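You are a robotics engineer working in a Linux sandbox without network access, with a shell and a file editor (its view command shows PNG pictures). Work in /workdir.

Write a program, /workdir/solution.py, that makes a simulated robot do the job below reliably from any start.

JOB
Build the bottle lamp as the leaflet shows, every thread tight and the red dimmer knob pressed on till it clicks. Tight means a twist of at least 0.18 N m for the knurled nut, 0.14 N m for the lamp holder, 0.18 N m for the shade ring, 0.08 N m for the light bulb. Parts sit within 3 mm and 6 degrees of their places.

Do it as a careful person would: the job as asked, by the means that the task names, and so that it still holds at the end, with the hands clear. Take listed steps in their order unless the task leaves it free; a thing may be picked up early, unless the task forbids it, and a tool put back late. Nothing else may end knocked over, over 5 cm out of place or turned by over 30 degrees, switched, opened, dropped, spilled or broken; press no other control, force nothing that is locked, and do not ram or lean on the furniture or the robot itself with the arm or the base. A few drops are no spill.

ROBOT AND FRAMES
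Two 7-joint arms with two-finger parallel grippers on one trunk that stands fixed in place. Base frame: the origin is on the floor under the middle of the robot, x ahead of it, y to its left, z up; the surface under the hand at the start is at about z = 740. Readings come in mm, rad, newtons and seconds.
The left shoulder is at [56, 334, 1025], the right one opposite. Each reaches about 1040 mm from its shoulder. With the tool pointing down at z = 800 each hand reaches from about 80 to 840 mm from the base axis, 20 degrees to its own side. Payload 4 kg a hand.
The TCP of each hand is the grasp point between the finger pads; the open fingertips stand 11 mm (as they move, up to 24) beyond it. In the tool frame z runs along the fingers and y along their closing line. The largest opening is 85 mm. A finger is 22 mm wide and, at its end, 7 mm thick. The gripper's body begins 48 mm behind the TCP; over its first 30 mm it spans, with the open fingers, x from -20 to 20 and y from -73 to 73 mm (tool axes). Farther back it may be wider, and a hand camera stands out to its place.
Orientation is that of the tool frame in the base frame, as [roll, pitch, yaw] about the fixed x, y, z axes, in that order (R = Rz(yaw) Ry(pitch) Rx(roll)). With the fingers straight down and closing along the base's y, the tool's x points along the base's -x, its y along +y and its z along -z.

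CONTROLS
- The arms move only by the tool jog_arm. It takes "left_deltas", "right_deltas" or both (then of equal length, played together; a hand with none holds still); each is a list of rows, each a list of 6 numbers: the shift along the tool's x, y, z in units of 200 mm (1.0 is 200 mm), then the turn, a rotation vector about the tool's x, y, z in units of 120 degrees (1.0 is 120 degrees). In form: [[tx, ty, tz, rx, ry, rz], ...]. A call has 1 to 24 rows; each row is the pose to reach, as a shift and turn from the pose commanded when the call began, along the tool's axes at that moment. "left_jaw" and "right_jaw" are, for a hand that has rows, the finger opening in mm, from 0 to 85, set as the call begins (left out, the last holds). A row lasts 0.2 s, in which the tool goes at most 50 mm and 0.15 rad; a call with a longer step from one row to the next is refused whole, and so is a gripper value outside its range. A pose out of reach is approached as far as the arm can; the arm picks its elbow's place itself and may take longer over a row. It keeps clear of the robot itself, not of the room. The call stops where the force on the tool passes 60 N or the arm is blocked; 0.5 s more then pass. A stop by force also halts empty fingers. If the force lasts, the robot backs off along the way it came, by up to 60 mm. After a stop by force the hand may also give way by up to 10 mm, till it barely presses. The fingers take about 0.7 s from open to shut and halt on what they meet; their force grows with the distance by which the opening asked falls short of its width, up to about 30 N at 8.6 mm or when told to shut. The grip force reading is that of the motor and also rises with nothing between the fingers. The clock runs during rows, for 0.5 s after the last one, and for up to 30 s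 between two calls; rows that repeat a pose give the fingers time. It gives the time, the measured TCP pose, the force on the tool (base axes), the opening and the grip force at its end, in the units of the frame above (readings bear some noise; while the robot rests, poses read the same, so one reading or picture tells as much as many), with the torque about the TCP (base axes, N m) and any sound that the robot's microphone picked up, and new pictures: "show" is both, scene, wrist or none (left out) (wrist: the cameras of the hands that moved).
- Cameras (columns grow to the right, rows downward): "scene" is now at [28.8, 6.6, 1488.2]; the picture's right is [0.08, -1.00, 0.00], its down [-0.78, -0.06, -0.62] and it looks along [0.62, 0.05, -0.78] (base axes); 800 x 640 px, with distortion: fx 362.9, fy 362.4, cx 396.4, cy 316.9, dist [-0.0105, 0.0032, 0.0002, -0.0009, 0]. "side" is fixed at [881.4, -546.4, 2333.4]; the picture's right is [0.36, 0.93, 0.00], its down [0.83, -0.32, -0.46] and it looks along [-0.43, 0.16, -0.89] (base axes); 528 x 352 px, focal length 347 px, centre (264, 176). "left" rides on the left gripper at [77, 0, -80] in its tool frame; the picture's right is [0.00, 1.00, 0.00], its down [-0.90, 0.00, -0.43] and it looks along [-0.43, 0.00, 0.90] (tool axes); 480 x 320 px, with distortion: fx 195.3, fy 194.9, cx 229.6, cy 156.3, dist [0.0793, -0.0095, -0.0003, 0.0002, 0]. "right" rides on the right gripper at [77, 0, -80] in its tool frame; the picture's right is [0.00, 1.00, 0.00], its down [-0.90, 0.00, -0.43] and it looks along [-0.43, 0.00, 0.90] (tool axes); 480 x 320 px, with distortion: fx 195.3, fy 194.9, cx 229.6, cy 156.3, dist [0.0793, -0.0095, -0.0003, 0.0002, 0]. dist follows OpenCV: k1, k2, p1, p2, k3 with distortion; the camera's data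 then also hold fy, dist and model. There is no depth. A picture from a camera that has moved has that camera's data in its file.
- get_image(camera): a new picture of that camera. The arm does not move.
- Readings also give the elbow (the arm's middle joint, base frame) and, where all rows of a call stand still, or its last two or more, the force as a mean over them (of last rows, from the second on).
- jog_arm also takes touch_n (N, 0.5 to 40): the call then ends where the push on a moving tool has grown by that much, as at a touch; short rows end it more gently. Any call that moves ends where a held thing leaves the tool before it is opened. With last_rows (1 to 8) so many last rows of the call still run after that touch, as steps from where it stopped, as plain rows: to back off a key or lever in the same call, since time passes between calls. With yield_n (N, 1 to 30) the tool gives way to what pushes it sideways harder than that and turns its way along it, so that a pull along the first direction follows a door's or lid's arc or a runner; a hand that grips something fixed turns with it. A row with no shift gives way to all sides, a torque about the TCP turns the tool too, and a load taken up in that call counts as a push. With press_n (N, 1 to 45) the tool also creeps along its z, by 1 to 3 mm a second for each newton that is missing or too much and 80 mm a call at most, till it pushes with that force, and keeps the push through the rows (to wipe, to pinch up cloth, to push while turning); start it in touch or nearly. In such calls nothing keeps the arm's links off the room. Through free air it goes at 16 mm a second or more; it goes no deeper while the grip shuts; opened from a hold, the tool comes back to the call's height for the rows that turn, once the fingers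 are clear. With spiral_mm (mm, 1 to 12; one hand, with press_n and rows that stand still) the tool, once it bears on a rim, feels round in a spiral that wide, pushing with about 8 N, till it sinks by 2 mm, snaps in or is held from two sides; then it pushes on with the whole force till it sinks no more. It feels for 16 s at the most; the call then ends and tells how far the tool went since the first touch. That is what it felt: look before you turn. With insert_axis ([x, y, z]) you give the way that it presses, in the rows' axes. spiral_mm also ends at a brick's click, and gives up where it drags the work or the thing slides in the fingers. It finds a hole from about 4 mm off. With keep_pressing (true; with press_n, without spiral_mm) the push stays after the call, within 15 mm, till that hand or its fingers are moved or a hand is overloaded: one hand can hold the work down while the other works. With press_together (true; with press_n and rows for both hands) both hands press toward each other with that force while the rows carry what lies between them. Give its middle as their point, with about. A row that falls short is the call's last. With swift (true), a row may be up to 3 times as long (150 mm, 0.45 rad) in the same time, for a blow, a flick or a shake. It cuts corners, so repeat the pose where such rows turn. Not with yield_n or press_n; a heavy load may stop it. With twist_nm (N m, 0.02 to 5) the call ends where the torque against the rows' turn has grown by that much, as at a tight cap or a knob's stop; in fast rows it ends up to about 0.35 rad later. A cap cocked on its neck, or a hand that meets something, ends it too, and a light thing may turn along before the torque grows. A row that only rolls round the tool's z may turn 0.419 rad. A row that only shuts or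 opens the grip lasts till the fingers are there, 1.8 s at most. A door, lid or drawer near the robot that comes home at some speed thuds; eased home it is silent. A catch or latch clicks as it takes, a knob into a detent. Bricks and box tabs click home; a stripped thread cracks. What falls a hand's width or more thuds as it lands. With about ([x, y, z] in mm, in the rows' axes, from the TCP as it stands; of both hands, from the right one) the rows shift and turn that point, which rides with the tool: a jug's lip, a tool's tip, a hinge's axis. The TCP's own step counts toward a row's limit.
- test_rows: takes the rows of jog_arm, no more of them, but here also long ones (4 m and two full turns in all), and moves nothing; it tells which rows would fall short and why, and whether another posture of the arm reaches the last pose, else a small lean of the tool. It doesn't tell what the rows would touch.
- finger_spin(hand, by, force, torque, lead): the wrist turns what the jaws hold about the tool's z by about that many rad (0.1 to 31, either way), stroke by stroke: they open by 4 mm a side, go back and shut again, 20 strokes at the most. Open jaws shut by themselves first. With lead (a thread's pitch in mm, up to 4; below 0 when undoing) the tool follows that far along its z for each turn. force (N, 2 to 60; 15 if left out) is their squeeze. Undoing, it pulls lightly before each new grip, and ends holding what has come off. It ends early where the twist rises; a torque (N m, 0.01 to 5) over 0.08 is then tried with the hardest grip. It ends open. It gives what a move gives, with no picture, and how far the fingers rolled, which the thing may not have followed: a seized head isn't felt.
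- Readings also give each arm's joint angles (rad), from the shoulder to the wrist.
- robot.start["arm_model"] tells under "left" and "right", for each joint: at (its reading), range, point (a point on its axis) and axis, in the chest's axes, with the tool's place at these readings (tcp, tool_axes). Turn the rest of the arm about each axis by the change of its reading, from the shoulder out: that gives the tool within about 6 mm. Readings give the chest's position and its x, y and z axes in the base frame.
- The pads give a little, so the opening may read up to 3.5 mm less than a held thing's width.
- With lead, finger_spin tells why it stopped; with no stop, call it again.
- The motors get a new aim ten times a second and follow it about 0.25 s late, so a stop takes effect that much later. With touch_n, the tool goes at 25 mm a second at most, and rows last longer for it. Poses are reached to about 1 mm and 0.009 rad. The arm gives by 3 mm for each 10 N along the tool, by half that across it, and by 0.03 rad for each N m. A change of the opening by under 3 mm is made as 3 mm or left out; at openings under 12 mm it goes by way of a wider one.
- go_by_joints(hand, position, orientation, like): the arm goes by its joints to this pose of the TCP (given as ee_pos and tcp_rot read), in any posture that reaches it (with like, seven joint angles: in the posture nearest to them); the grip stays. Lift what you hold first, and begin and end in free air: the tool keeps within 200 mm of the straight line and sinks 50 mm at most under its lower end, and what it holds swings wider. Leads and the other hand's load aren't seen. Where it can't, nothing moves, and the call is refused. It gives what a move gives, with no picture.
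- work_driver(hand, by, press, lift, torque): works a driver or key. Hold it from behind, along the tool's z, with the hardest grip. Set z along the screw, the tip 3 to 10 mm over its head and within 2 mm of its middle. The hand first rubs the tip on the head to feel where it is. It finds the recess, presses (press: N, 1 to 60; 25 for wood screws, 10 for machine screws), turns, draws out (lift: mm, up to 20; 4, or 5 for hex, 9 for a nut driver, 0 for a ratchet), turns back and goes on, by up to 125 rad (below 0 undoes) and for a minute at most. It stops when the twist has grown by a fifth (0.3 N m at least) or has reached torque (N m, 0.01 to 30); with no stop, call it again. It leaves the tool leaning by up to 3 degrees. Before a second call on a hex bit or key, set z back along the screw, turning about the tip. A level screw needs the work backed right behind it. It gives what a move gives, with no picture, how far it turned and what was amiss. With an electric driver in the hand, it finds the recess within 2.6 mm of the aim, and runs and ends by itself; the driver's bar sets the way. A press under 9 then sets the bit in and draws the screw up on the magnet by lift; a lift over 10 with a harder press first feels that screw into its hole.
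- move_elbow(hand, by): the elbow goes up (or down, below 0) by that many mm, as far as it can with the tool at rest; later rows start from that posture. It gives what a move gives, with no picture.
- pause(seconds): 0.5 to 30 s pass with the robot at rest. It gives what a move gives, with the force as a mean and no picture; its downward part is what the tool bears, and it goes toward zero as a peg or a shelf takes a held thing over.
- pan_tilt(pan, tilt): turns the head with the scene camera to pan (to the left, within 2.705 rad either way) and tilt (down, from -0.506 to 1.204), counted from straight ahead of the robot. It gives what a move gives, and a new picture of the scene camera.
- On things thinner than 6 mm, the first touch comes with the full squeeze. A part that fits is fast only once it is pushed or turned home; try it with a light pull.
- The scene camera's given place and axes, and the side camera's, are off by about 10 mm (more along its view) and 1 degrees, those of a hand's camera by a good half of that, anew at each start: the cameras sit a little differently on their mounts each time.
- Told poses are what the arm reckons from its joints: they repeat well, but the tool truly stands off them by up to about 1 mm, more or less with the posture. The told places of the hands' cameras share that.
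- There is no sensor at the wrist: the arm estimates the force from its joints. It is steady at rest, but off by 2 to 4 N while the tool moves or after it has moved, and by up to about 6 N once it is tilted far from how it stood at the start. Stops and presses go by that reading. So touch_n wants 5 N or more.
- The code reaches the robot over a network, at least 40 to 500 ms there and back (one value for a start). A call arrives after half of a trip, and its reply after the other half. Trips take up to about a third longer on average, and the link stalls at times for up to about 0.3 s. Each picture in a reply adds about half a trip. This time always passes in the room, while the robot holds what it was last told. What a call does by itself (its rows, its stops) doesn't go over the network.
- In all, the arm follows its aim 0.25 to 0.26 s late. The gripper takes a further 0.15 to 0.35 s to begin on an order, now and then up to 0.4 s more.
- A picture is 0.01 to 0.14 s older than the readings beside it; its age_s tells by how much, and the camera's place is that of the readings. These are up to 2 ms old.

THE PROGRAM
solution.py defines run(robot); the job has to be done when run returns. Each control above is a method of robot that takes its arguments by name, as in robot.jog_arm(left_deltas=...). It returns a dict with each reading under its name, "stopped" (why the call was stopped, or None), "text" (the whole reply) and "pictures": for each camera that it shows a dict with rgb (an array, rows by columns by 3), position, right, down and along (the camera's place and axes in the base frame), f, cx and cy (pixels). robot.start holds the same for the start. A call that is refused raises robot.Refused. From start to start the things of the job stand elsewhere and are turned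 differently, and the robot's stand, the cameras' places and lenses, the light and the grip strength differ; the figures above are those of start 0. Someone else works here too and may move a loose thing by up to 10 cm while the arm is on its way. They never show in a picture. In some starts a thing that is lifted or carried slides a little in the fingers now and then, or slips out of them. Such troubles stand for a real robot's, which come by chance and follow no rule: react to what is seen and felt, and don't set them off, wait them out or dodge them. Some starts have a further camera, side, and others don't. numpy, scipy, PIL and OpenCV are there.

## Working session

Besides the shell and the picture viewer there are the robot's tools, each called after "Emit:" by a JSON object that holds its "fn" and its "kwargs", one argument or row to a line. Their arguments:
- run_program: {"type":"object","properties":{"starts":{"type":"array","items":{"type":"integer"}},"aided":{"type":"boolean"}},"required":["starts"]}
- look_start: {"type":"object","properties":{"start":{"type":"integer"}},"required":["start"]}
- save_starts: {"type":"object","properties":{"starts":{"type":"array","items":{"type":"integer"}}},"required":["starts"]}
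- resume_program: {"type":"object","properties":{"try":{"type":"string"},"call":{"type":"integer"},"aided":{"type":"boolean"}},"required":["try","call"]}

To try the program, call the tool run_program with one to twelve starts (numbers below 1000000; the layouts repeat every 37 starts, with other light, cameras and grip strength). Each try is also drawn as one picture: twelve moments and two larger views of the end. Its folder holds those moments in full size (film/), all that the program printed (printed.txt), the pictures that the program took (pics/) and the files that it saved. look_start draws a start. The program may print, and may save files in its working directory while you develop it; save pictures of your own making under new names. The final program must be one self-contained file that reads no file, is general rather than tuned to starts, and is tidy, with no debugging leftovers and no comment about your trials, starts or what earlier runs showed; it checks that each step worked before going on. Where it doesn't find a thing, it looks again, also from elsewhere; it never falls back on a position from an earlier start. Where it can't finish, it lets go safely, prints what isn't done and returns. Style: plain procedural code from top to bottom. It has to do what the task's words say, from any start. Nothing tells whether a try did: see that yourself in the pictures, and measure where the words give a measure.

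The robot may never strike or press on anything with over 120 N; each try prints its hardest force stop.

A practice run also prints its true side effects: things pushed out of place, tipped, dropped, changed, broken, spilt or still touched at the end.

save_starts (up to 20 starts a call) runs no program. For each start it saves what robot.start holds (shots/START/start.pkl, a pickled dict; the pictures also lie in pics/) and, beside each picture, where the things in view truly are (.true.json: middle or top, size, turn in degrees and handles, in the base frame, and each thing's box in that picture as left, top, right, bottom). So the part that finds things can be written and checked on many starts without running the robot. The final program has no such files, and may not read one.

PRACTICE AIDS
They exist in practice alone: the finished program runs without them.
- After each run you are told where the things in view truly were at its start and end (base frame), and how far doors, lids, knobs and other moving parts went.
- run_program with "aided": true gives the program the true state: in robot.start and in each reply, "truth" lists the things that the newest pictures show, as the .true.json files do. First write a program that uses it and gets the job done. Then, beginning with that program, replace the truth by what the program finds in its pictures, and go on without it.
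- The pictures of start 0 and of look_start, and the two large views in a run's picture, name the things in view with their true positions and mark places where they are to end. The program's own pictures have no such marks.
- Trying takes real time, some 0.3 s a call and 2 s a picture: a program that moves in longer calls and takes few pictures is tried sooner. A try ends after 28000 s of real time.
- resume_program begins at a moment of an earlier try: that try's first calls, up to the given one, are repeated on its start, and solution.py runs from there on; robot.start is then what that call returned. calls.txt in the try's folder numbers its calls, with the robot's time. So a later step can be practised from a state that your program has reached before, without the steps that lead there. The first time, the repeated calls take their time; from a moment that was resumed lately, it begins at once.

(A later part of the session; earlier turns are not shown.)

```bash
cd /workdir && cat src/c_shapes.py src/d_vision.py
```

```text
# ---------------------------------------------------------------- the parts

def turned(*loops):
    """Section of a turned part from counter-clockwise loops of (radius, height), its middle put at height 0.

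    Each row is a corner, the step to the next one, that face's normal and the normal of the face before.
    """
    rows = []
    for loop in loops:
        corners = np.array(loop, float)
        steps = np.roll(corners, -1, 0) - corners
        normals = unit(steps[:, ::-1] * [1, -1])
        rows.append(np.hstack([corners, steps, normals, np.roll(normals, 1, 0)]))
    section = np.vstack(rows)
    section[:, 1] -= section[:, 1].max() / 2
    return section


def raised(section, by):
    return section + by * np.eye(8)[1]


def tube(inner, outer, height, bottom=0.0):
    return [(inner, bottom), (outer, bottom), (outer, bottom + height), (inner, bottom + height)]


def bead(radius, height, end):
    bulge = np.linspace(-1, 1, 7)
    flank = zip(np.sqrt(radius ** 2 - (radius ** 2 - end ** 2) * bulge ** 2), (bulge + 1) * height / 2)
    return [(5.6, 0), *flank, (5.6, height)]


SHAPES = {
    "foot": turned([(0, 0), (71, 0), (72, 23.6), (68.2, 28), (4.8, 28), (4.8, 229), (0, 229)]),
    "knob": turned([(3, 0), (10.3, 0), (10.4, 14.3), (8.9, 16), (0, 16), (0, 10), (3, 10)]),
    "cup": turned([(5.5, 0), (29.3, 0), (29.7, 12.7), (27.7, 12.7), (27.3, 4.5), (5.5, 4.5)]),
    "bottle": turned([(5.5, 0), (25.8, 0), (25.8, 72), (24.4, 79.7), (20.8, 86), (13, 90), (12.8, 120), (5.5, 120)]),
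    "collar": turned(tube(14.8, 18.2, 13.4)),
    "cap": turned([(14, 0), (16.8, 0), (16.8, 9.5), (10, 13), (5.4, 13), (5.4, 8), (14, 8)]),
    "yellow bead": turned(bead(16.05, 22, 11.5)),
    "spacer": turned(tube(5.5, 10.9, 10)),
    "green bead": turned(bead(13.4, 18, 9.4)),
    "nut": turned(tube(5.1, 13.2, 11)),
    "holder": turned([(5.2, 0), (12, 0), (16.4, 4.7), (16.9, 18), (20.8, 18), (20.8, 22), (13.9, 22), (13.7, 52),
                      (6.6, 52), (6.6, 33), (0, 33), (0, 8), (5.2, 8)]),
    "carrier": turned(tube(14.7, 20.8, 8.8)),
    "ring": turned(tube(14.6, 20, 11.6)),
    "bulb": turned([(0, 0), (2.7, 0), (5.4, 2.5), (5.4, 19), (6.8, 19.5),
                    *[(21.15 * np.cos(angle), 47.85 + 21.15 * np.sin(angle)) for angle in np.radians(np.arange(-30, 80, 15))], (0, 69)]),
    "shade": turned([(68.8, 0), (69.8, 0), (44.7, 92), (43.7, 92)], [(0, 100), (9, 100), (9, 110.3), (3.8, 116), (0, 116)]),
}

# Ranges of redness, blueness, tint and lightness, all in logs of the board's colour.
MATERIALS = {
    "red": [(0.42, 9, -0.3, 0.7, -9, 9, -9, 9)],
    "blue": [(-9, -0.33, 0.55, 9, -9, 9, -9, 9)],
    "green": [(-9, -0.36, -9, 0.0, -9, 9, -9, 9)],
    "yellow": [(-0.09, 0.045, -9, -0.52, -9, 9, -9, 9)],
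    "brass": [(0.04, 0.4, -9, -0.27, -9, 9, -9, 9), (-0.2, 0.1, -9, 0.1, -9, 9, 0.33, 9)],
    "white": [(-9, 9, 0.13, 0.38, -0.05, 0.07, -0.7, 9)],
    "black": [(-9, 9, 0.02, 0.4, -0.09, 0.08, -9, -0.42)],
    "walnut": [(-9, 0.36, -0.25, 0.35, 0.075, 9, -9, -0.1)],
    "twine": [(0.03, 0.18, -0.33, -0.055, -9, 0.07, -9, -0.08)],
    "cream": [(-0.11, -0.03, 0.0, 0.14, -9, 9, -9, 9)],
}

# What each part is made of, and the tilts at which it can rest.
LOOKS = {
    "foot": ("walnut", (0,)), "shade": ("cream", (0, 75.5, 180)), "bottle": ("blue", (0, 90)),
    "cup": ("brass", (0, 180, 90)), "carrier": ("brass", (0, 180)), "bulb": ("white", (71, 0)),
    "holder": ("white", (103, 0, 180)), "knob": ("red", (0, 180, 90)), "green bead": ("green", (0, 90)),
    "yellow bead": ("yellow", (0, 90)), "cap": ("brass", (0, 180, 90)), "ring": ("black", (0, 90)),
    "nut": ("white", (0, 90)), "spacer": ("white", (0, 90)), "collar": ("twine", (0, 90)),
}
SYMMETRIC = ("collar", "yellow bead", "spacer", "green bead", "nut", "ring")
SPOKED = ("carrier", "shade")


def half_height(name):
    return SHAPES[name][:, 1].max()


def radius_of(name):
    return SHAPES[name][:, 0].max()


def size_of(name):
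    return float(np.hypot(*SHAPES[name][:, :2].T).max())


def reach_along(name, axis, direction):
    """How far the part extends from its middle in a direction."""
    cosine = np.clip(axis @ direction, -1, 1)
    return (SHAPES[name][:, :2] @ [np.sqrt(1 - cosine ** 2), cosine]).max()


def girth(section, heights):
    """The outer radius of a turned shape at these heights."""
    share = (np.asarray(heights, float)[..., None] - section[:, 1]) / np.where(section[:, 3] == 0, 1e-9, section[:, 3])
    return np.where((share >= 0) & (share <= 1), section[:, 0] + share * section[:, 2], 0).max(-1)


def grip_width(name):
    return 2 * float(girth(SHAPES[name], np.mean(GRIPS[name][:2]) - half_height(name)))


def slices(section, tolerance):
    """Stacked cylinders (radius, bottom, top) that enclose a turned shape within a tolerance."""
    heights = np.arange(section[:, 1].min() + 0.25, section[:, 1].max(), 0.5)
    found = []
    for height, radius in zip(heights, girth(section, heights)):
        if found and max(found[-1][0], radius) - min(found[-1][3], radius) < tolerance * (1 + radius / 30):
            found[-1] = [max(found[-1][0], radius), found[-1][1], height + 0.25, min(found[-1][3], radius)]
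        else:
            found.append([radius, height - 0.25, height + 0.25, radius])
    return np.array(found)[:, :3]


def spoke_points(name, place, radii):
    """Points on the four spokes of the carrier or the shade."""
    height = -2.5 if name == "carrier" else 33.0
    spokes = np.array([place["spoke"], np.cross(place["axis"], place["spoke"])])
    return place["centre"] + height * place["axis"] + (np.vstack([spokes, -spokes])[:, None] * np.array(radii)[:, None]).reshape(-1, 3)


def upright(centre, turn=45.0):
    """A place: the middle of a part, its axis and, for what has spokes, the direction of one."""
    return {"centre": np.asarray(centre, float), "axis": UP, "spoke": level(turn)}


def lying(centre, axis):
    return {"centre": centre, "axis": axis, "spoke": frame_along(axis)[:, 0]}


def carried(place, rot, position=0 * UP):
    """A place that is turned about the origin and then shifted."""
    return {"centre": position + rot @ place["centre"], "axis": rot @ place["axis"], "spoke": rot @ place["spoke"]}


def posts_of(name, place, tolerance=2.2):
    """Upright cylinders (x, y, radius, bottom, top) that enclose a part."""
    cosine = abs(place["axis"][2])
    sine = np.sqrt(max(1 - cosine ** 2, 0))
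    posts = []
    for radius, bottom, top in slices(SHAPES[name], tolerance):
        cuts = np.linspace(bottom, top, 2 + int((top - bottom) * sine / 12))
        for low, high in zip(cuts, cuts[1:]):
            x, y, z = place["centre"] + place["axis"] * (low + high) / 2
            extent = (high - low) / 2 * cosine + radius * sine
            posts.append((x, y, radius + (high - low) / 2 * sine * (0.25 + 0.75 * cosine), z - extent, z + extent))
    if name == "carrier":
        posts += [(x, y, 4.0, z - 2, z + 2) for x, y, z in spoke_points(name, place, np.arange(23, 76, 7))]
        posts += [(x, y, 5.0, z - 7, z + 7) for x, y, z in spoke_points(name, place, [78]) + 5 * place["axis"]]
    return posts


def spheres_of(name, place):
    """Spheres (x, y, z, radius) that stand for a part."""
    rows = []
    for x, y, radius, bottom, top in posts_of(name, upright(0 * UP, 0.0)):
        size = min(radius, max((top - bottom) / 2, 3.0), 14.0)
        ring = radius - size
        angles = np.linspace(0, 360, 1 + int(4 * ring / max(size, 6)), endpoint=False)
        heights = np.linspace(bottom + size, top - size, max(1, int(np.ceil((top - bottom) / (1.6 * max(size, 8))))))
        rows += [(*(np.array([x, y, height]) + ring * level(angle)), size) for angle in angles for height in heights]
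    rows = np.array(rows)
    frame = np.array([place["spoke"], np.cross(place["axis"], place["spoke"]), place["axis"]])
    return np.c_[place["centre"] + rows[:, :3] @ frame, rows[:, 3]]


# ---------------------------------------------------------------- cameras

CAMERA_PLACE = np.array([77.0, 0.0, -80.0])
CAMERA_AXES = Rotation.from_euler("YZ", [-25.5, 90], degrees=True).as_matrix()


def make_view(picture, hand, tool, width):
    return {"hand": hand, "rgb": picture["rgb"].astype(np.float32), "tool": tool, "width": width,
            "focal": np.array([picture["f"], picture.get("fy", picture["f"])], float),
            "middle": np.array([picture["cx"], picture["cy"]], float),
            "dist": np.array(picture.get("dist", np.zeros(5)), float),
            "told": (tool[0] + tool[1] @ CAMERA_PLACE, tool[1] @ CAMERA_AXES)}


def eye_of(view, mount=None):
    """Place and axes of the camera, corrected by the error of its mount (shift, rotation vector)."""
    mount = STATE["mounts"][view["hand"]] if mount is None else mount
    position, axes = view["told"]
    return position + axes @ mount[:3], axes @ Rotation.from_rotvec(np.radians(mount[3:])).as_matrix()


def project(view, points, eye=None):
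    position, axes = eye or eye_of(view)
    local = (np.asarray(points, float) - position) @ axes
    flat = np.clip(local[..., :2] / np.maximum(local[..., 2:], 1e-3), -1.9, 1.9)
    x, y, (k1, k2, p1, p2, k3) = flat[..., 0], flat[..., 1], view["dist"]
    r2 = np.minimum(x * x + y * y, 3.0)
    scale = 1 + r2 * (k1 + r2 * (k2 + r2 * k3))
    bent = np.stack([x * scale + 2 * p1 * x * y + p2 * (r2 + 2 * x * x), y * scale + p1 * (r2 + 2 * y * y) + 2 * p2 * x * y], -1)
    return bent * view["focal"] + view["middle"]


def sample(image, pixels):
    pixels = np.asarray(pixels, np.float32)
    if pixels.size == 0:
        return np.zeros(pixels.shape[:-1] + image.shape[2:], np.float32)
    rows = pixels.reshape(-1, pixels.shape[-2], 2)
    values = cv2.remap(image, rows[..., 0], rows[..., 1], cv2.INTER_LINEAR, borderMode=cv2.BORDER_REPLICATE)
    return values.reshape(pixels.shape[:-1] + image.shape[2:])


def open_sight(view):
    """Mask of the picture: 1 where the hand itself is not in the way."""
    half, tip = view["width"] / 2, fingertip(view["width"])
    pieces = [[(11.5, half - 0.3, tip + 0.5), (11.5, half + 8, tip), (11.5, half - 0.3, tip - 40), (11.5, half + 8, tip - 40)],
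              [(9, half + 7, tip - 7), (9, half + 14, tip - 9), (12, half + 17, tip - 40), (12, half, tip - 40)],
              [(15, half + 1, tip - 38), (15, half + 30, tip - 39), (16, half / 2 + 52, tip - 66), (20, 66, -75), (20, 12, -70), (18, 9, -56)],
              [(16, 0, -47), (16, 30, -47), (20, 0, -75), (20, 30, -75)], [(34, 0, -66), (30, 30, -66), (0, 0, -66)]]
    mask = np.ones(view["rgb"].shape[:2], np.float32)
    for piece in pieces:
        for side in (-1, 1):
            corners = np.vstack([np.array(piece) * [x, side, 1] for x in (-1, 1)])
            pixels = project(view, view["tool"][0] + corners @ view["tool"][1].T)
            cv2.fillConvexPoly(mask, cv2.convexHull((pixels * 8).astype(np.int32)), 0, shift=3)
    mask[[0, 1, -2, -1]] = mask[:, [0, 1, -2, -1]] = 0
    return mask


def hidden(eye, points, posts):
    """Which points the posts hide from the eye."""
    posts = np.asarray(posts).reshape(-1, 5)
    rays = eye - points
    offsets = posts[:, :2] - points[..., None, :2]
    ends = np.sort((posts[:, 3:] - points[..., None, 2:]) / (rays[..., None, 2:] + 1e-9), -1)
    nearest = (offsets * rays[..., None, :2]).sum(-1) / ((rays[..., :2] ** 2).sum(-1, keepdims=True) + 1e-9)
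    nearest = np.clip(nearest, np.maximum(ends[..., 0], 0), np.minimum(ends[..., 1], 1))
    gaps = np.linalg.norm(offsets - nearest[..., None] * rays[..., None, :2], axis=-1)
    return ((gaps < posts[:, 2]) & (ends[..., 1] > 0) & (ends[..., 0] < 1)).any(-1)


def in_sight(view, points, blockers=()):
    """Which points lie in the picture and are hidden neither by the hand nor by these posts."""
    if "open" not in view:
        view["open"] = open_sight(view)
    seen = sample(view["open"], project(view, points)) > 0.5
    return seen & ~hidden(eye_of(view)[0], points, blockers) if len(blockers) else seen


def blocking(views, centre, radius, posts):
    """Those of the posts that stand near a line of sight to a ball."""
    posts = np.asarray(posts).reshape(-1, 5)
    grown = posts + radius * np.array([0, 0, 1, -1, 1])
    eyes = np.array([eye_of(view)[0] for view in views])
    return posts[[hidden(eyes, centre[None], post).any() for post in grown]]


def material_map(view, material):
    """For each pixel, how well its colour suits the material, from 0 to 1."""
    if material not in view:
        red, green, blue = np.log(cv2.GaussianBlur(view["rgb"], (0, 0), 0.6) / STATE["wood"][view["hand"]] + 0.06).transpose(2, 0, 1)
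        features = ((red - green, 0.04), (blue - green, 0.07), (red - green + 0.45 * (blue - green), 0.03), (green, 0.2))
        view[material] = np.max([np.prod([np.clip(np.minimum(value - low, high - value) / soft + 0.5, 0, 1)
                                          for (value, soft), low, high in zip(features, box[::2], box[1::2])], axis=0)
                                 for box in MATERIALS[material]], axis=0).astype(np.float32)
    return view[material]


# ---------------------------------------------------------------- outlines

def crossings(section, points, rays):
    """Distances along the rays at which they cross the surface of a turned shape (nan for none)."""
    start, step, normal = section[:, :2], section[:, 2:4], section[:, 4:6]
    rise = (normal * start).sum(1) - normal[:, 1] * points[:, 2:]
    climb = -normal[:, 1] * rays[:, 2:]
    flat = normal[:, 0] ** 2
    a = climb ** 2 - flat * (rays[:, :2] ** 2).sum(1)[:, None]
    b = rise * climb - flat * (points[:, :2] * rays[:, :2]).sum(1)[:, None]
    c = rise ** 2 - flat * (points[:, :2] ** 2).sum(1)[:, None]
    square = b * b - a * c
    root = np.sqrt(np.where(square > -1e-6, np.maximum(square, 0), np.nan))
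    far = (-b + np.array([-1, 1])[:, None, None] * root) / np.where(np.abs(a) < 1e-9, 1e-9, a)
    hits = points[:, None] + far[..., None] * rays[:, None]
    offset = np.stack([np.hypot(hits[..., 0], hits[..., 1]), hits[..., 2]], -1) - start
    share = (offset * step).sum(-1) / (step ** 2).sum(1)
    real = (share >= 0) & (share <= 1) & (np.abs((offset * normal).sum(-1)) < 0.05) & (start[:, 0] + start[:, 0] + step[:, 0] > 0)
    return np.where(real, far, np.nan).transpose(1, 0, 2).reshape(len(points), -1)


def outline(view, section, centre, axis, blockers=(), spacing=2.0):
    """Visible edges of a turned shape: points, their outward directions, and which have the background behind them."""
    eye = eye_of(view)[0]
    across = np.cross(axis, eye - centre + 1e-6)
    frame = np.array([np.cross(unit(across), axis), unit(across), axis])
    eye = frame @ (eye - centre)
    gap = spacing * np.linalg.norm(eye) / view["focal"][0]
    rows = []
    for corner, step, normal, before in section.reshape(-1, 4, 2):
        radius, height = corner
        if radius > 0:
            convex = before[0] * normal[1] - before[1] * normal[0] > 0
            angles = np.linspace(-np.pi, np.pi, int(np.clip(2 * np.pi * radius / gap, 16, 140)), endpoint=False)
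            toward = np.stack([eye[0] * np.cos(angles) - radius, np.full(len(angles), eye[2] - height)], 1)
            faces = (toward @ before > 0).astype(int) + (toward @ normal > 0)
            edge = ((faces == 1) & convex) | ((faces == 2) & (before @ normal < 0.5))
            rows += [(angle, radius, height, *unit(before + normal), 1) for angle in angles[edge]]
        cosine = (normal @ [radius, height - eye[2]]) / max(normal[0] * eye[0], 1e-9)
        if normal[0] > 0.01 and abs(cosine) < 1:
            count = int(np.clip(np.linalg.norm(step) / gap * np.sqrt(1 - cosine ** 2) * eye[0] / np.linalg.norm(eye), 1, 40))
            rows += [(side * np.arccos(cosine), *(corner + (i + 0.5) / count * step), *normal, 0)
                     for i in range(count) for side in (-1, 1)]
    angle, radius, height, out, up, rim = np.array(rows).T
    radial = np.stack([np.cos(angle), np.sin(angle), 0 * angle], 1)
    points = radial * radius[:, None] + UP * height[:, None]
    outward = radial * out[:, None] + UP * up[:, None]
    rays = unit(eye - points)
    far = crossings(section, points + 0.2 * outward, rays)
    square = unit(np.cross(np.cross(UP, radial), rays))
    outward = np.where(rim[:, None] > 0, square * np.where((square * outward).sum(1) < 0, -1, 1)[:, None], outward)
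    points, outward = centre + points @ frame, outward @ frame
    keep = ~(far > 0).any(1) & in_sight(view, points, blockers)
    return points[keep], outward[keep], ~(far < 0).any(1)[keep]


def surface(view, section, centre, axis, blockers=()):
    """Visible points on the faces of a turned shape, and the share of its picture that each stands for."""
    frame = frame_along(axis).T
    eye = frame @ (eye_of(view)[0] - centre)
    gap = max(3.0, np.abs(section[:, :2]).max() / 7)
    rows = []
    for start, step, normal, _ in section.reshape(-1, 4, 2):
        length = np.linalg.norm(step)
        count = int(np.ceil(length / gap))
        for radius, height in start + step * (np.arange(count)[:, None] + 0.5) / count:
            rows += [(angle, radius, height, *normal, radius * length / count)
                     for angle in (np.arange(14) + len(rows) % 3 / 3) * np.pi / 7]
    angle, radius, height, out, up, area = np.array(rows).T
    radial = np.stack([np.cos(angle), np.sin(angle), 0 * angle], 1)
    points, normals = radial * radius[:, None] + UP * height[:, None], radial * out[:, None] + UP * up[:, None]
    facing = (normals * unit(eye - points)).sum(1)
    front = (facing > 0.2) & (area > 0)
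    points, normals, area = points[front], normals[front], (area * facing ** 2)[front]
    keep = ~(crossings(section, points + 0.2 * normals, unit(eye - points)) > 0).any(1)
    points, area = centre + points[keep] @ frame, area[keep] / area[keep].sum()
    keep = in_sight(view, points, blockers)
    return points[keep], area[keep]


def in_picture(view, points, outward):
    """Pixels of edge points and the directions across their edges."""
    eye = eye_of(view)
    pixels = project(view, points, eye)
    along = unit(project(view, points + 0.5 * np.cross(outward, unit(eye[0] - points)), eye) - pixels)
    return pixels, np.stack([along[:, 1], -along[:, 0]], 1)


def contrast(inner, outer):
    """How different two colours are, with a change of hue counting for more than a change of light."""
    change = (inner - outer) / (0.5 * (inner + outer).mean(-1, keepdims=True) + 25)
    hue = inner / (inner.mean(-1, keepdims=True) + 15) - outer / (outer.mean(-1, keepdims=True) + 15)
    return np.sqrt(0.2 * (change ** 2).sum(-1) + (hue ** 2).sum(-1))


def trace(view, points, outward, reach):
    """Looks across an expected outline for the real one: its pixels, their directions and weights."""
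    pixels, normals = in_picture(view, points, outward)
    if len(points) == 0:
        return pixels, normals, np.zeros(0)
    offsets = np.arange(-reach - 2.25, reach + 2.3, 0.25)
    lines = pixels[:, None] + offsets[:, None] * normals[:, None]
    aside = 0.7 * normals[:, None, ::-1] * [-1, 1]
    colours = (sample(view["rgb"], lines - aside) + sample(view["rgb"], lines) + sample(view["rgb"], lines + aside)) / 3
    strength, offsets = contrast(colours[:, :-6], colours[:, 6:]), offsets[3:-3]
    peaks = (strength[:, 4:-4] >= strength[:, 3:-5]) & (strength[:, 4:-4] > strength[:, 5:-3])
    liked = np.sqrt(strength[:, 4:-4]) * peaks * np.exp(-0.5 * (offsets[4:-4] / reach) ** 2)
    best, rows = liked.argmax(1) + 4, np.arange(len(points))
    window = best[:, None] + np.arange(-4, 5)
    changes = (colours[:, :-6] - colours[:, 6:])[rows[:, None], window]
    slopes = (changes * unit(changes[:, 4:5])).sum(-1)
    slopes = np.maximum(slopes - 0.8 * slopes.max(1, keepdims=True), 0) + 1e-9
    found = (slopes * offsets[window]).sum(1) / slopes.sum(1)
    return pixels + found[:, None] * normals, normals, np.clip(strength[rows, best] / 0.15, 0, 1) * (liked.max(1) > 0)


def edge_votes(view, outlines, normals):
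    """For each outline, given in pixels, how much of it lies on edges of the picture."""
    strength = contrast(sample(view["rgb"], outlines - 0.8 * normals), sample(view["rgb"], outlines + 0.8 * normals))
    return np.tanh(strength / 0.3).mean(1)


def disc(radius, step):
    ticks = np.arange(-int(radius / step), int(radius / step) + 1) * step
    grid = np.stack(np.meshgrid(ticks, ticks), -1).reshape(-1, 2)
    return grid[np.hypot(grid[:, 0], grid[:, 1]) <= radius]


def slide(view, section, centre, axis, radius, blockers=()):
    """Moves a shape on the level, by up to radius, to where its outline lies best on the picture's edges; gives how well, and where."""
    points, outward, _ = outline(view, section, centre, axis, blockers, 3.0)
    if len(points) < 15:
        return 0.0, centre
    moves = np.pad(disc(radius, radius / 12), ((0, 0), (0, 1)))
    votes = edge_votes(view, project(view, points + moves[:, None]), in_picture(view, points, outward)[1])
    return votes.max() * len(points) ** 0.25, centre + moves[votes.argmax()]


def misfit(view, points, found, eye=None):
    pixels, normals, weights = found
    return ((project(view, points, eye) - pixels) * normals).sum(1) * weights


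def forgiving(squares):
    """A loss that shrugs off stray edges but takes its last five terms, the changes from the guess, in full."""
    loss = np.array([np.log1p(squares), 1 / (1 + squares), -1 / (1 + squares) ** 2])
    loss[:, -5:] = [squares[-5:], np.ones(5), np.zeros(5)]
    return loss


def refine(views, section, centre, axis, slack, lean=(0, 0), reaches=(2.0, 1.25), blockers=(), frame=None):
    """Fits a shape to the edges in the views.

    slack tells how far it may be from the guess along the frame's axes, lean how far it may tilt from
    the frame's z and how far it may swing round it.
    """
    guess = (np.asarray(centre, float), np.asarray(axis, float))
    frame = np.eye(3) if frame is None else frame
    pivot = unit(np.cross(frame[:, 2], guess[1]) + 1e-6 * frame[:, 0])
    sideways = np.array([pivot, np.cross(guess[1], pivot)]).T
    scale = np.r_[slack, np.radians(lean)]

    def moved(change):
        change = change * scale
        return guess[0] + frame @ change[:3], Rotation.from_rotvec(sideways @ change[3:]).as_matrix()

    change, support = np.zeros(5), 0.0
    for reach in reaches:
        centre, turn = moved(change)
        traced = []
        for view in views:
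            points, outward, _ = outline(view, section, centre, turn @ guess[1], blockers)
            if len(points) > 5:
                traced.append((view, (points - centre) @ turn, trace(view, points, outward, reach), eye_of(view)))
        if not traced:
            return guess[0], guess[1], 0.0

        def errors(change):
            centre, turn = moved(change)
            return np.concatenate([misfit(view, centre + local @ turn.T, found, eye) for view, local, found, eye in traced] + [0.6 * change])

        fit = least_squares(errors, change, loss=forgiving, f_scale=0.3 * reach, max_nfev=12)
        change = fit.x
        weights = np.concatenate([found[2] for _, _, found, _ in traced])
        support = float(np.sum(weights * (np.abs(fit.fun[:-5]) < 0.8 * weights))) / max(len(weights), 35)
    centre, turn = moved(change)
    return centre, turn @ guess[1], support
```

View /workdir/tmp/o.png

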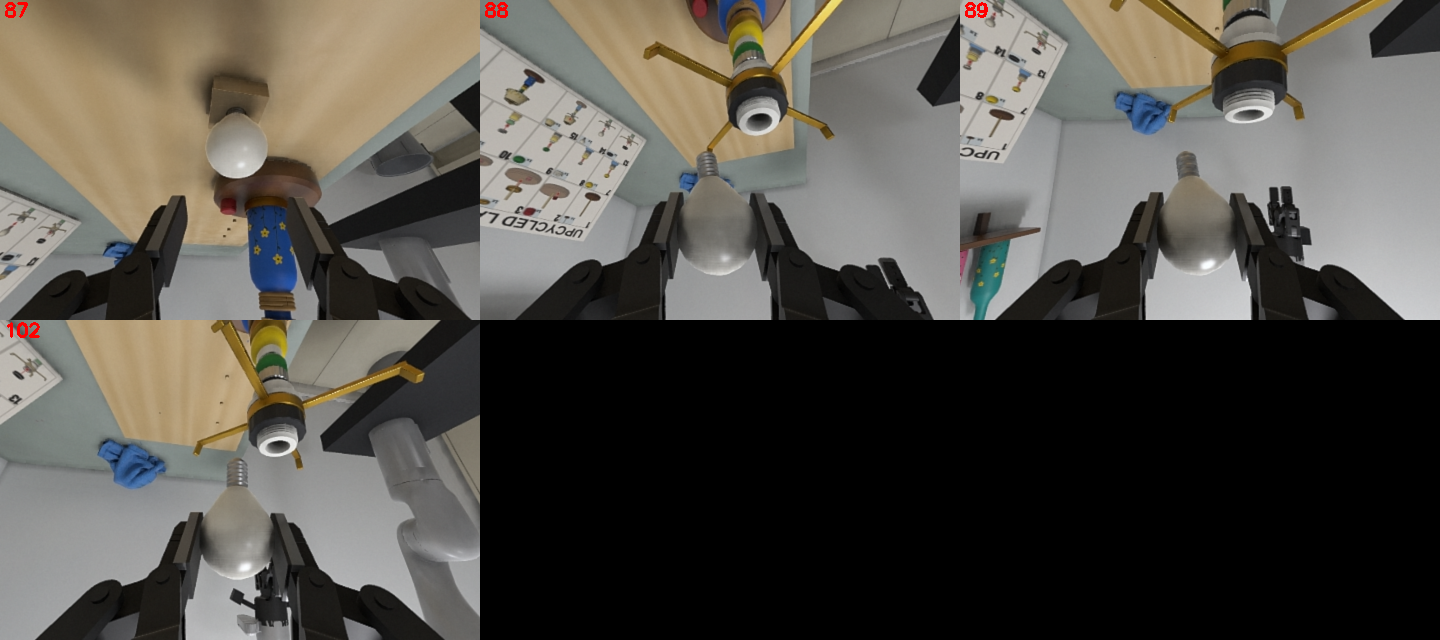

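```bash
cd /workdir && cat src/h_plan.py; cat dev/vis.py; cat dev/ed.py
```

```text
# ---------------------------------------------------------------- planning

def room(gaps, enough):
    """Merit of gaps: 0 where they are wide enough, and falling steeply once they are closed."""
    return np.minimum(gaps, enough) - enough + 8 * np.minimum(gaps, 0)


def holds(name):
    """Ways to hold a part: the tool's angle to its axis, its middle in the tool frame, and how sure the grip is (0 to 5)."""
    low, high, _ = GRIPS[name]
    width = grip_width(name)
    angles, across, depth = combinations(np.arange(-70, 181, 10), (-6, -3, 0, 3, 6), (2, 3.5, 5, 6.5, 8, 10, 13, 16))
    rots = tool_rot(0, angles)
    spots = np.stack([across, 0 * across, fingertip(width) - depth], 1)
    contact = spots[:, None] + rots[:, None, 2] * np.linspace(-0.5, 0.5, 9)[:, None] * (high - low)
    sure = np.clip(3 - corner_gap(np.abs(contact[..., 0]) - 8, contact[..., 2] - fingertip(width) + 3), 0, 5).mean(1)
    centres = spots - rots[:, 2] * ((low + high) / 2 - half_height(name))
    hand = placed(hand_spheres(width + 4), -(rots @ centres[..., None])[..., 0], rots)
    gaps = post_gaps(*hand, posts_of(name, upright(0 * UP), 0.3))
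    keep = (sure > 1.2) & (gaps[:, :24].min(1) > 1.0) & (gaps[:, 24:].min(1) > 3)
    return angles[keep], centres[keep], sure[keep] - 0.03 * np.abs(across[keep])


def grasps(name):
    """Poses of the tool that hold a loose part with the fingers clear of the floor, with their angles and merits."""
    place = STATE["parts"][name]
    angles, centres, sure = holds(name)
    spheres, rows = hand_spheres(grip_width(name))[:24], []
    for sign in (1, -1) if name in SYMMETRIC else (1,):
        frame = np.array([place["spoke"], np.cross(sign * place["axis"], place["spoke"]), sign * place["axis"]]).T
        for turn in np.arange(45, 360, 90) if name == "carrier" else heading(frame[2]) + np.arange(0, 360, 10):
            rots = frame @ tool_rot(turn, angles)
            positions = place["centre"] - (rots @ centres[..., None])[..., 0]
            usable = (rots[:, 2, 2] < -0.35) & (np.abs(rots[:, 2, 1]) < 0.4) & (floor_gaps(*placed(spheres, positions, rots)).min(1) > 1.2)
            merits = 4 * (sure - 5) - 0.1 * np.abs(angles - GRIPS[name][2]) - 25 * np.abs(rots[:, 2, 1])
            for angle in np.unique(angles[usable]):
                alike = np.flatnonzero(usable & (angles == angle))
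                rows += [(positions[k], rots[k], angle, sign, merits[k]) for k in alike[np.argsort(-merits[alike])[:4]]]
    return [np.array(column) for column in zip(*rows)]


def plan_grasp(name, onward):
    """The best way to pick a part up, or None; onward(hand, name, hold) gives the merit of what is to follow."""
    place, width, posts = STATE["parts"][name], grip_width(name), obstacles([name])
    found = grasps(name)
    if not found:
        return None
    positions, rots, angles, signs, merits = found
    top = place["centre"][2] + reach_along(name, place["axis"], UP)
    lifts = unit(UP - rots[:, :, 1] * rots[:, 2, 1:2]) * np.maximum(top + 36 - positions[:, 2:], 30)
    shut = hand_gaps(positions, rots, width, posts)[1]
    by_jaw = []
    for spare, price in ((16, 0), (8, 3)):
        _, fingers, rest = np.array([hand_gaps(positions + s * lifts, rots, width + spare, posts) for s in (0, 0.5, 1)]).transpose(1, 0, 2)
        by_jaw.append(np.where(np.minimum(fingers[2], rest[2]) > 3, -price, -np.inf)
                      + 2 * room(np.minimum(fingers.min(0), shut), 4) + room(rest.min(0), 14))
    merits = merits + np.max(by_jaw, axis=0) + jitter(len(merits))
    merits = np.array([merits + reach_merit(hand, [positions, positions + lifts, positions + lifts + 25 * UP], rots) - 10
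                       + room(forearm_gaps(hand, positions, rots, posts), 14) for hand in HANDS])
    best, best_merit, tried = None, -120.0, []
    for side, k in zip(*np.unravel_index(np.argsort(-merits, axis=None), merits.shape)):
        if merits[side, k] <= best_merit:
            break
        hold = carried(dict(place, axis=signs[k] * place["axis"]), rots[k].T, -rots[k].T @ positions[k])
        kind = (side, angles[k], round(heading(frame_along(hold["axis"]).T @ hold["spoke"]) % 90 / 10) * (name in SPOKED))
        alike = [centre for other, centre in tried if other == kind]
        if len(alike) < 3 and all(np.linalg.norm(centre - hold["centre"]) > 0.5 for centre in alike):
            tried.append((kind, hold["centre"]))
            merit = merits[side, k] + onward(HANDS[side], name, hold)[0]
            if merit > best_merit:
                best_merit = merit
                best = {"hand": HANDS[side], "hold": hold, "position": positions[k], "rot": rots[k], "lift": lifts[k],
                        "jaw": width + (16 if by_jaw[0][k] >= by_jaw[1][k] else 8), "merit": merit}
    return best


def plan_placing(hand, name, hold):
    """Merit of putting a part on the lamp as it is held, and the pose of the tool just above the lamp."""
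    seat, base = seat_of(name), frame_along(hold["axis"]).T
    turns = np.arange(0, 360, 15)
    rots = turned_by(heading(seat["spoke"]) - heading(base @ hold["spoke"]) + turns) @ base
    down = seat["centre"] + run_of(name) * UP - rots @ hold["centre"]
    rise = STEPS[name][1] + HOVER - STEPS[name][0] - run_of(name)
    stations = [down + height * UP for height in np.linspace(0, rise, 3 + int(rise / 25))] + [down - 45 * rots[:, :, 2]]
    merits = reach_merit(hand, stations + [down + (rise + 20) * UP], rots) - 10 - 20 * (name in SPOKED) * (turns % 90 > 0)
    if np.isfinite(merits).any():
        positions, repeated, posts = np.vstack(stations), np.tile(rots, (len(stations), 1, 1)), obstacles([name])
        _, fingers, rest = hand_gaps(positions, repeated, grip_width(name) + 8, posts)
        rest = np.minimum(rest, forearm_gaps(hand, positions, repeated, posts))
        fingers, rest = (gaps.reshape(len(stations), -1).min(0) for gaps in (fingers, rest))
        merits = merits + 2 * room(fingers, 1) + np.where(rest > 2, room(rest, 12) + 0.03 * (rest - 40), -np.inf) + jitter(len(rots)) / 2
    best = merits.argmax()
    return merits[best], down[best] + rise * UP, rots[best]


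def plan_peek(hand, position, rot):
    """The offset from above the lamp at which the camera sees the lamp past the held part."""
    hold = STATE["held"][hand]
    name, last = hold["name"], lamp_parts()[-1]
    top = np.r_[seat_of(name)["centre"][:2], STEPS[name][1]]
    probes = top + circle(9.0, 8)
    if last not in ("foot", "knob"):
        probes = np.vstack([probes, STATE["parts"][last]["centre"] + circle(radius_of(last) + 3, 8)])
    offsets = np.vstack([circle(radius, 12) + lift * UP for radius in (30, 45, 60, 80, 105, 130) for lift in (3, 30)])
    rots, posts = np.tile(rot, (len(offsets), 1, 1)), obstacles()
    view = make_view(STATE["pictures"][hand], hand, (position, rot), opening(hand))
    seen = in_sight(view, probes - offsets[:, None], posts_of(name, carried(hold, rot, position))).mean(1)
    gaps = np.min([clearance(hand, position + share * offsets, rots, opening(hand), posts) for share in (0.35, 0.7, 1)], axis=0)
    merits = 80 * seen - 0.15 * np.linalg.norm(offsets, axis=1) + 2 * room(gaps, 10) + jitter(len(offsets))
    return offsets[(merits + np.maximum(reach_merit(hand, [position + offsets, position + 0 * offsets], rots), -500)).argmax()]


def plan_spin(position):
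    """Merit, hand and orientation for gripping straight from above at a point."""
    rots = tool_rot(np.arange(-180, 180, 15))
    stations = [np.tile(position + height * UP, (len(rots), 1)) for height in (-10, 30)]
    choices = []
    for hand in HANDS:
        merits = reach_merit(hand, stations, rots) - 0.5 * np.abs(elbow_up(hand, stations[0], rots)[2][:, 6]) - STATE["parked"][hand]
        choices.append((merits.max(), hand, rots[merits.argmax()]))
    return max(choices, key=lambda choice: choice[0])


def plan_push(point):
    """Merit, hand and pose for pressing straight down on a point with the lowest edge of the shut fingertips."""
    azimuths, tilts = combinations(np.arange(-180, 180, 15), (-30, -22, -15, 15, 22, 30, 40))
    rots, posts = tool_rot(azimuths, tilts), obstacles(["knob"])
    edges = np.stack([-10 * np.sign(tilts), 0 * tilts, np.full(len(tilts), fingertip(0))], 1)
    positions = point - (rots @ edges[..., None])[..., 0]
    choices = []
    for hand in HANDS:
        gaps = np.min([clearance(hand, positions + rise * UP, rots, width, posts) for rise, width in ((0, 0), (25, 30))], axis=0)
        merits = (reach_merit(hand, [positions, positions + 25 * UP], rots) + np.where(gaps > 5, room(gaps, 14), -np.inf)
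                  - 0.2 * np.abs(tilts) - 2 * STATE["parked"][hand] + jitter(len(rots)))
        choices.append((merits.max(), hand, positions[merits.argmax()], rots[merits.argmax()]))
    return max(choices, key=lambda choice: choice[0])


def ease_at(spot):
    """How easily a lamp on this spot can be screwed together from above: up to 10, or -inf."""
    return plan_spin(np.r_[spot[:2], STEPS["shade"][1]])[0]


def way_to_slide():
    """A short, free way along the board that takes the lamp to a handy spot."""
    foot, posts = STATE["parts"]["foot"]["centre"], np.array(obstacles(lamp_parts()))
    ways = np.pad(disc(160, 16), ((0, 0), (0, 1)))
    gaps = np.min([(apart((foot + share * ways)[:, None], posts) - posts[:, 2]).min(1) for share in (0.33, 0.67, 1)], axis=0)
    ease = np.array([min(ease_at(foot + way), 6.0) for way in ways])
    overhang = np.maximum(np.abs(seen_from("board", foot + ways).T) + 60 - BOARD_HALF, 0).sum(1)
    return ways[(3 * ease + room(gaps - radius_of("foot"), 10) - overhang - 0.05 * np.linalg.norm(ways, axis=1)).argmax()]


def plan_sliding(way, width):
    """Merit, hand and pose for holding the lamp low down from the side all along a way."""
    azimuths, tilts, heights = combinations(np.arange(-180, 180, 15), (-80, -65, 50, 65, 80), (820, 835, 850))
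    rots, loose = tool_rot(azimuths, tilts), obstacles(lamp_parts())
    positions = np.r_[STATE["parts"]["foot"]["centre"][:2], 0] + heights[:, None] * UP - 4 * rots[:, :, 2]
    before = [positions - back * rots[:, :, 2] for back in (0, 30, 60)]
    after = [station + share * way for station in before for share in (0.5, 1)]
    choices = []
    for hand in HANDS:
        gaps = np.min([clearance(hand, station, rots, width, posts) for stations, posts in ((before, obstacles()), (after, loose))
                       for station in stations], axis=0)
        merits = (reach_merit(hand, before + after, rots) + np.where(gaps > 3, 2 * room(gaps, 10), -np.inf)
                  - 0.1 * (heights - 820) + jitter(len(rots)))
        choices.append((merits.max(), hand, positions[merits.argmax()], rots[merits.argmax()]))
    return max(choices, key=lambda choice: choice[0])


def free_spots(name):
    """The best free spots on the board for a part, and their merits."""
    extent = 83.0 if name == "carrier" else radius_of(name) if name in ("foot", "shade") else size_of(name)
    xs, ys = combinations(*[np.arange(extent + 2 - half, half - extent - 2, 12.0) for half in BOARD_HALF])
    spots, posts = np.array([on_board(x, y) for x, y in zip(xs, ys)]), np.array(obstacles([name]))
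    gaps = (apart(spots[:, None], posts) - posts[:, 2]).min(1) - extent
    shoulders = np.array([apart(spots, STATE["arms"][hand]["shoulder"]) for hand in HANDS])
    merits = np.where(gaps > 6, 0.4 * room(gaps, 45), -np.inf) - 0.05 * np.maximum(shoulders.max(0) - 600, 0) + jitter(len(spots))
    if name == "foot":
        merits -= 0.5 * np.maximum(shoulders.min(0) - 575, 0)
    best = np.argsort(-merits)[:8]
    return spots[best], merits[best] - merits.max()


def plan_setting(hand, name, hold):
    """Merit of setting a part down on a free spot as it is held, upright if that can be, and the pose of the tool there."""
    angle = np.degrees(np.arctan2(hold["axis"][0], -hold["axis"][2]))
    spots, spot_merits = free_spots(name)
    rests = [(tilt, wrap(angle + sign * tilt)) for tilt in LOOKS[name][1] for sign in (1, -1) if (name, tilt) != ("bulb", 0)]
    best, posts = (-np.inf, None, None), obstacles([name])
    for tilt, tool_tilt in set(rests):
        if abs(tool_tilt) < 75:
            which, azimuths = combinations(range(len(spots)), np.arange(-180, 180, 20))
            rots = tool_rot(azimuths, tool_tilt)
            centres = spots[which.astype(int)] + UP * (settled(name, spots[0], rots[0] @ hold["axis"])[0][2] - BOARD_Z)
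            positions = centres - rots @ hold["centre"]
            floor, fingers, rest = hand_gaps(positions, rots, grip_width(name) + 12, posts)
            merits = (spot_merits[which.astype(int)] + reach_merit(hand, [positions, positions + 50 * UP], rots) - 10 - tilt / 6
                      + np.minimum(floor, 0) + room(np.min([fingers, rest, forearm_gaps(hand, positions, rots, posts)], axis=0), 14))
            best = max(best, (merits.max(), positions[merits.argmax()], rots[merits.argmax()]), key=lambda choice: choice[0])
    return best


def plan_passing(giver, name, hold):
    """Merit of passing a part, held by its lower end, to the other hand, and the poses of both hands as they meet."""
    if hold["axis"][2] < 0.99:
        return -np.inf, None, None
    taker, posts, side = other_hand(giver), obstacles([name]), 1.0 if giver == "left" else -1.0
    x, y, z, swing, roll, quarter = combinations((380, 460), (-130, 0, 130), (1000, 1130), (-25, 0, 25), range(-180, 180, 45), (-90, 90))
    centres, azimuths = np.stack([x, y, z], 1), swing - 90 * side
    giving = tool_rot(azimuths, 90) @ turned_by(roll)
    taking = giving @ np.diag([1.0, -1.0, -1.0]) @ turned_by(quarter)
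    low, high, _ = GRIPS[name]
    reach = fingertip(grip_width(name)) + max(low, min((low + high) / 2 - 10, high - 20)) - half_height(name)
    poses = [(giver, centres - giving @ hold["centre"], giving), (taker, centres - reach * taking[:, :, 2], taking)]
    merits = jitter(len(centres))
    for hand, positions, rots in poses:
        stations = [positions - back * rots[:, :, 2] for back in (0, 110)]
        gaps = np.min([hand_gaps(station, rots, 85, posts) for station in stations], axis=(0, 1))
        gaps = np.min([gaps, forearm_gaps(hand, positions, rots, posts), post_gaps(centres, np.full(len(centres), 85.0), posts)], axis=0)
        merits = merits + reach_merit(hand, stations, rots) - 10 + room(gaps, 25)
    best = merits.argmax()
    return merits[best], *[(positions[best], rots[best]) for _, positions, rots in poses]
import sys,time;sys.path.insert(0,'/workdir/dev')
import glob
for f in sorted(glob.glob('/workdir/src/[a-z]_*.py')):exec(compile(open(f).read(),f,'exec'))
from data import *;from mont import mont
np.set_printoptions(precision=2,suppress=True,linewidth=190)
NAMES={'foot':'lamp foot','knob':'dimmer knob','cup':'brass foot cup','bottle':'drilled bottle','collar':'twine collar','cap':'brass neck cap','yellow bead':'yellow wooden bead','spacer':'white spacer','green bead':'green wooden bead','nut':'knurled nut','holder':'lamp holder','carrier':'shade carrier','ring':'shade ring','bulb':'light bulb','shade':'lamp shade'}
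SHORT={v:k for k,v in NAMES.items()}
def zero():STATE['mounts']={c:np.zeros(6) for c in('left','right','scene','side')}
zero();STATE['wood']={}
def V(e):return make_view(e['pic'],e['cam'],e['pose'],e['w'])
def tc(e,n):
    t=e['all'][NAMES[n]];c=np.array(t['centre'],float)
    if t['tilt']==0 and t['foot_top_z'][0]==749:c[2]=749+SHAPES[n][:,1].max()
    return c,t['tilt']
def crop(view,pts,lists,size=200,pad=8):
    px=project(view,pts);lo=px.min(0)-pad;hi=px.max(0)+pad;c=(lo+hi)/2;s=size/(hi-lo).max()
    M=np.array([[s,0,size/2-s*c[0]],[0,s,size/2-s*c[1]]])
    im=cv2.warpAffine(view['rgb'][:,:,::-1].astype(np.uint8),M,(size,size),flags=cv2.INTER_CUBIC)
    for q,col in lists:
        for u in q@M[:,:2].T+M[:,2]:cv2.circle(im,(int(u[0]*16),int(u[1]*16)),14,col,-1,cv2.LINE_AA,4)
    return im
import os
if os.path.exists('/workdir/tmp/refcal_tool.pkl'):REF=pickle.load(open('/workdir/tmp/refcal_tool.pkl','rb'))
def useref(s):
    for h in HANDS:STATE['mounts'][h]=REF[s,h][:6].copy()
def overlay(v,sec,c,ax,size=200,edges=True):
    p,o,b=outline(v,sec,c,ax)
    if len(p)<3:return np.zeros((size,size,3),np.uint8)
    return crop(v,p,[(project(v,p),(0,0,255))],size)
RUNCAL=pickle.load(open('/workdir/tmp/runcal.pkl','rb'))
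def usecal(s):
    STATE['mounts']=dict(RUNCAL[s][0]);STATE['board']=RUNCAL[s][1];STATE['wood']=RUNCAL[s][2] if len(RUNCAL[s])>2 else {}
def fresh(s=0):
    st=pickle.load(open(f'/workdir/shots/{s%37}/start.pkl','rb'))
    STATE.update({"reply":st,"arms": {hand: arm_model(st, hand) for hand in HANDS},"aim": {}, "parked": dict.fromkeys(HANDS, False), "held": {}, "clicked": False,
                  "pictures": {}, "parts": {}, "built": [], "fallen": set(), "lost at": {},
                  "surveyed": True, "looks": [], "lamp unsure": False, "setbacks": 0, "random": np.random.default_rng(1)})
def perr(n,pl,T):
    t=T.get(NAMES[n])
    if t is None:return '?'
    c=np.array(t['centre'],float)
    if n=='carrier':c[2]-=2.2
    tilt=angle_between(pl['axis'],UP)
    dt=min(tilt,180-tilt)-min(t['tilt'],180-t['tilt']) if n in SYMMETRIC else tilt-t['tilt']
    d=pl['centre']-c
    return ' !%s %.0f'%(d.round(1),dt) if np.hypot(*d[:2])>2 or abs(d[2])>2.5 or abs(dt)>4 else ''
def runlog(run,s):return pickle.load(open(f'/workdir/runs/{run}_start{s}/log.pkl','rb'))
def adopt(e,s=0):
    import copy
    fresh(s);STATE.update({k:copy.deepcopy(v) for k,v in e['state'].items() if v is not None});return V(e)
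def true_place(e,n):
    t=e['all'][NAMES[n]];c=np.array(t['centre'],float)
    if n=='carrier':c[2]-=2.2
    return c,t['tilt']
import re,glob
def rep(old,new,count=1):
    hits=[f for f in glob.glob('/workdir/src/*.py') if old in open(f).read()]
    assert len(hits)==1,(len(hits),old[:70])
    s=open(hits[0]).read();assert count==0 or s.count(old)==count,(s.count(old),old[:70])
    open(hits[0],'w').write(s.replace(old,new))
def func(name,new):
    """replace a top-level function (new may hold several, or be empty)"""
    for f in glob.glob('/workdir/src/*.py'):
        s=open(f).read();m=re.search(r'^def %s\(.*?(?=^\S|\Z)'%re.escape(name),s,re.S|re.M)
        m=re.search(r'^def %s\([^\n]*\n(?:[ \t][^\n]*\n|\n)*'%re.escape(name),s,re.M)
        if m:
            last=m.end()==len(s);body=new.strip('\n')
            open(f,'w').write((s[:m.start()]+(body+('\n' if last else '\n\n\n') if body else '')+s[m.end():]).rstrip('\n')+'\n');return
    raise KeyError(name)
```

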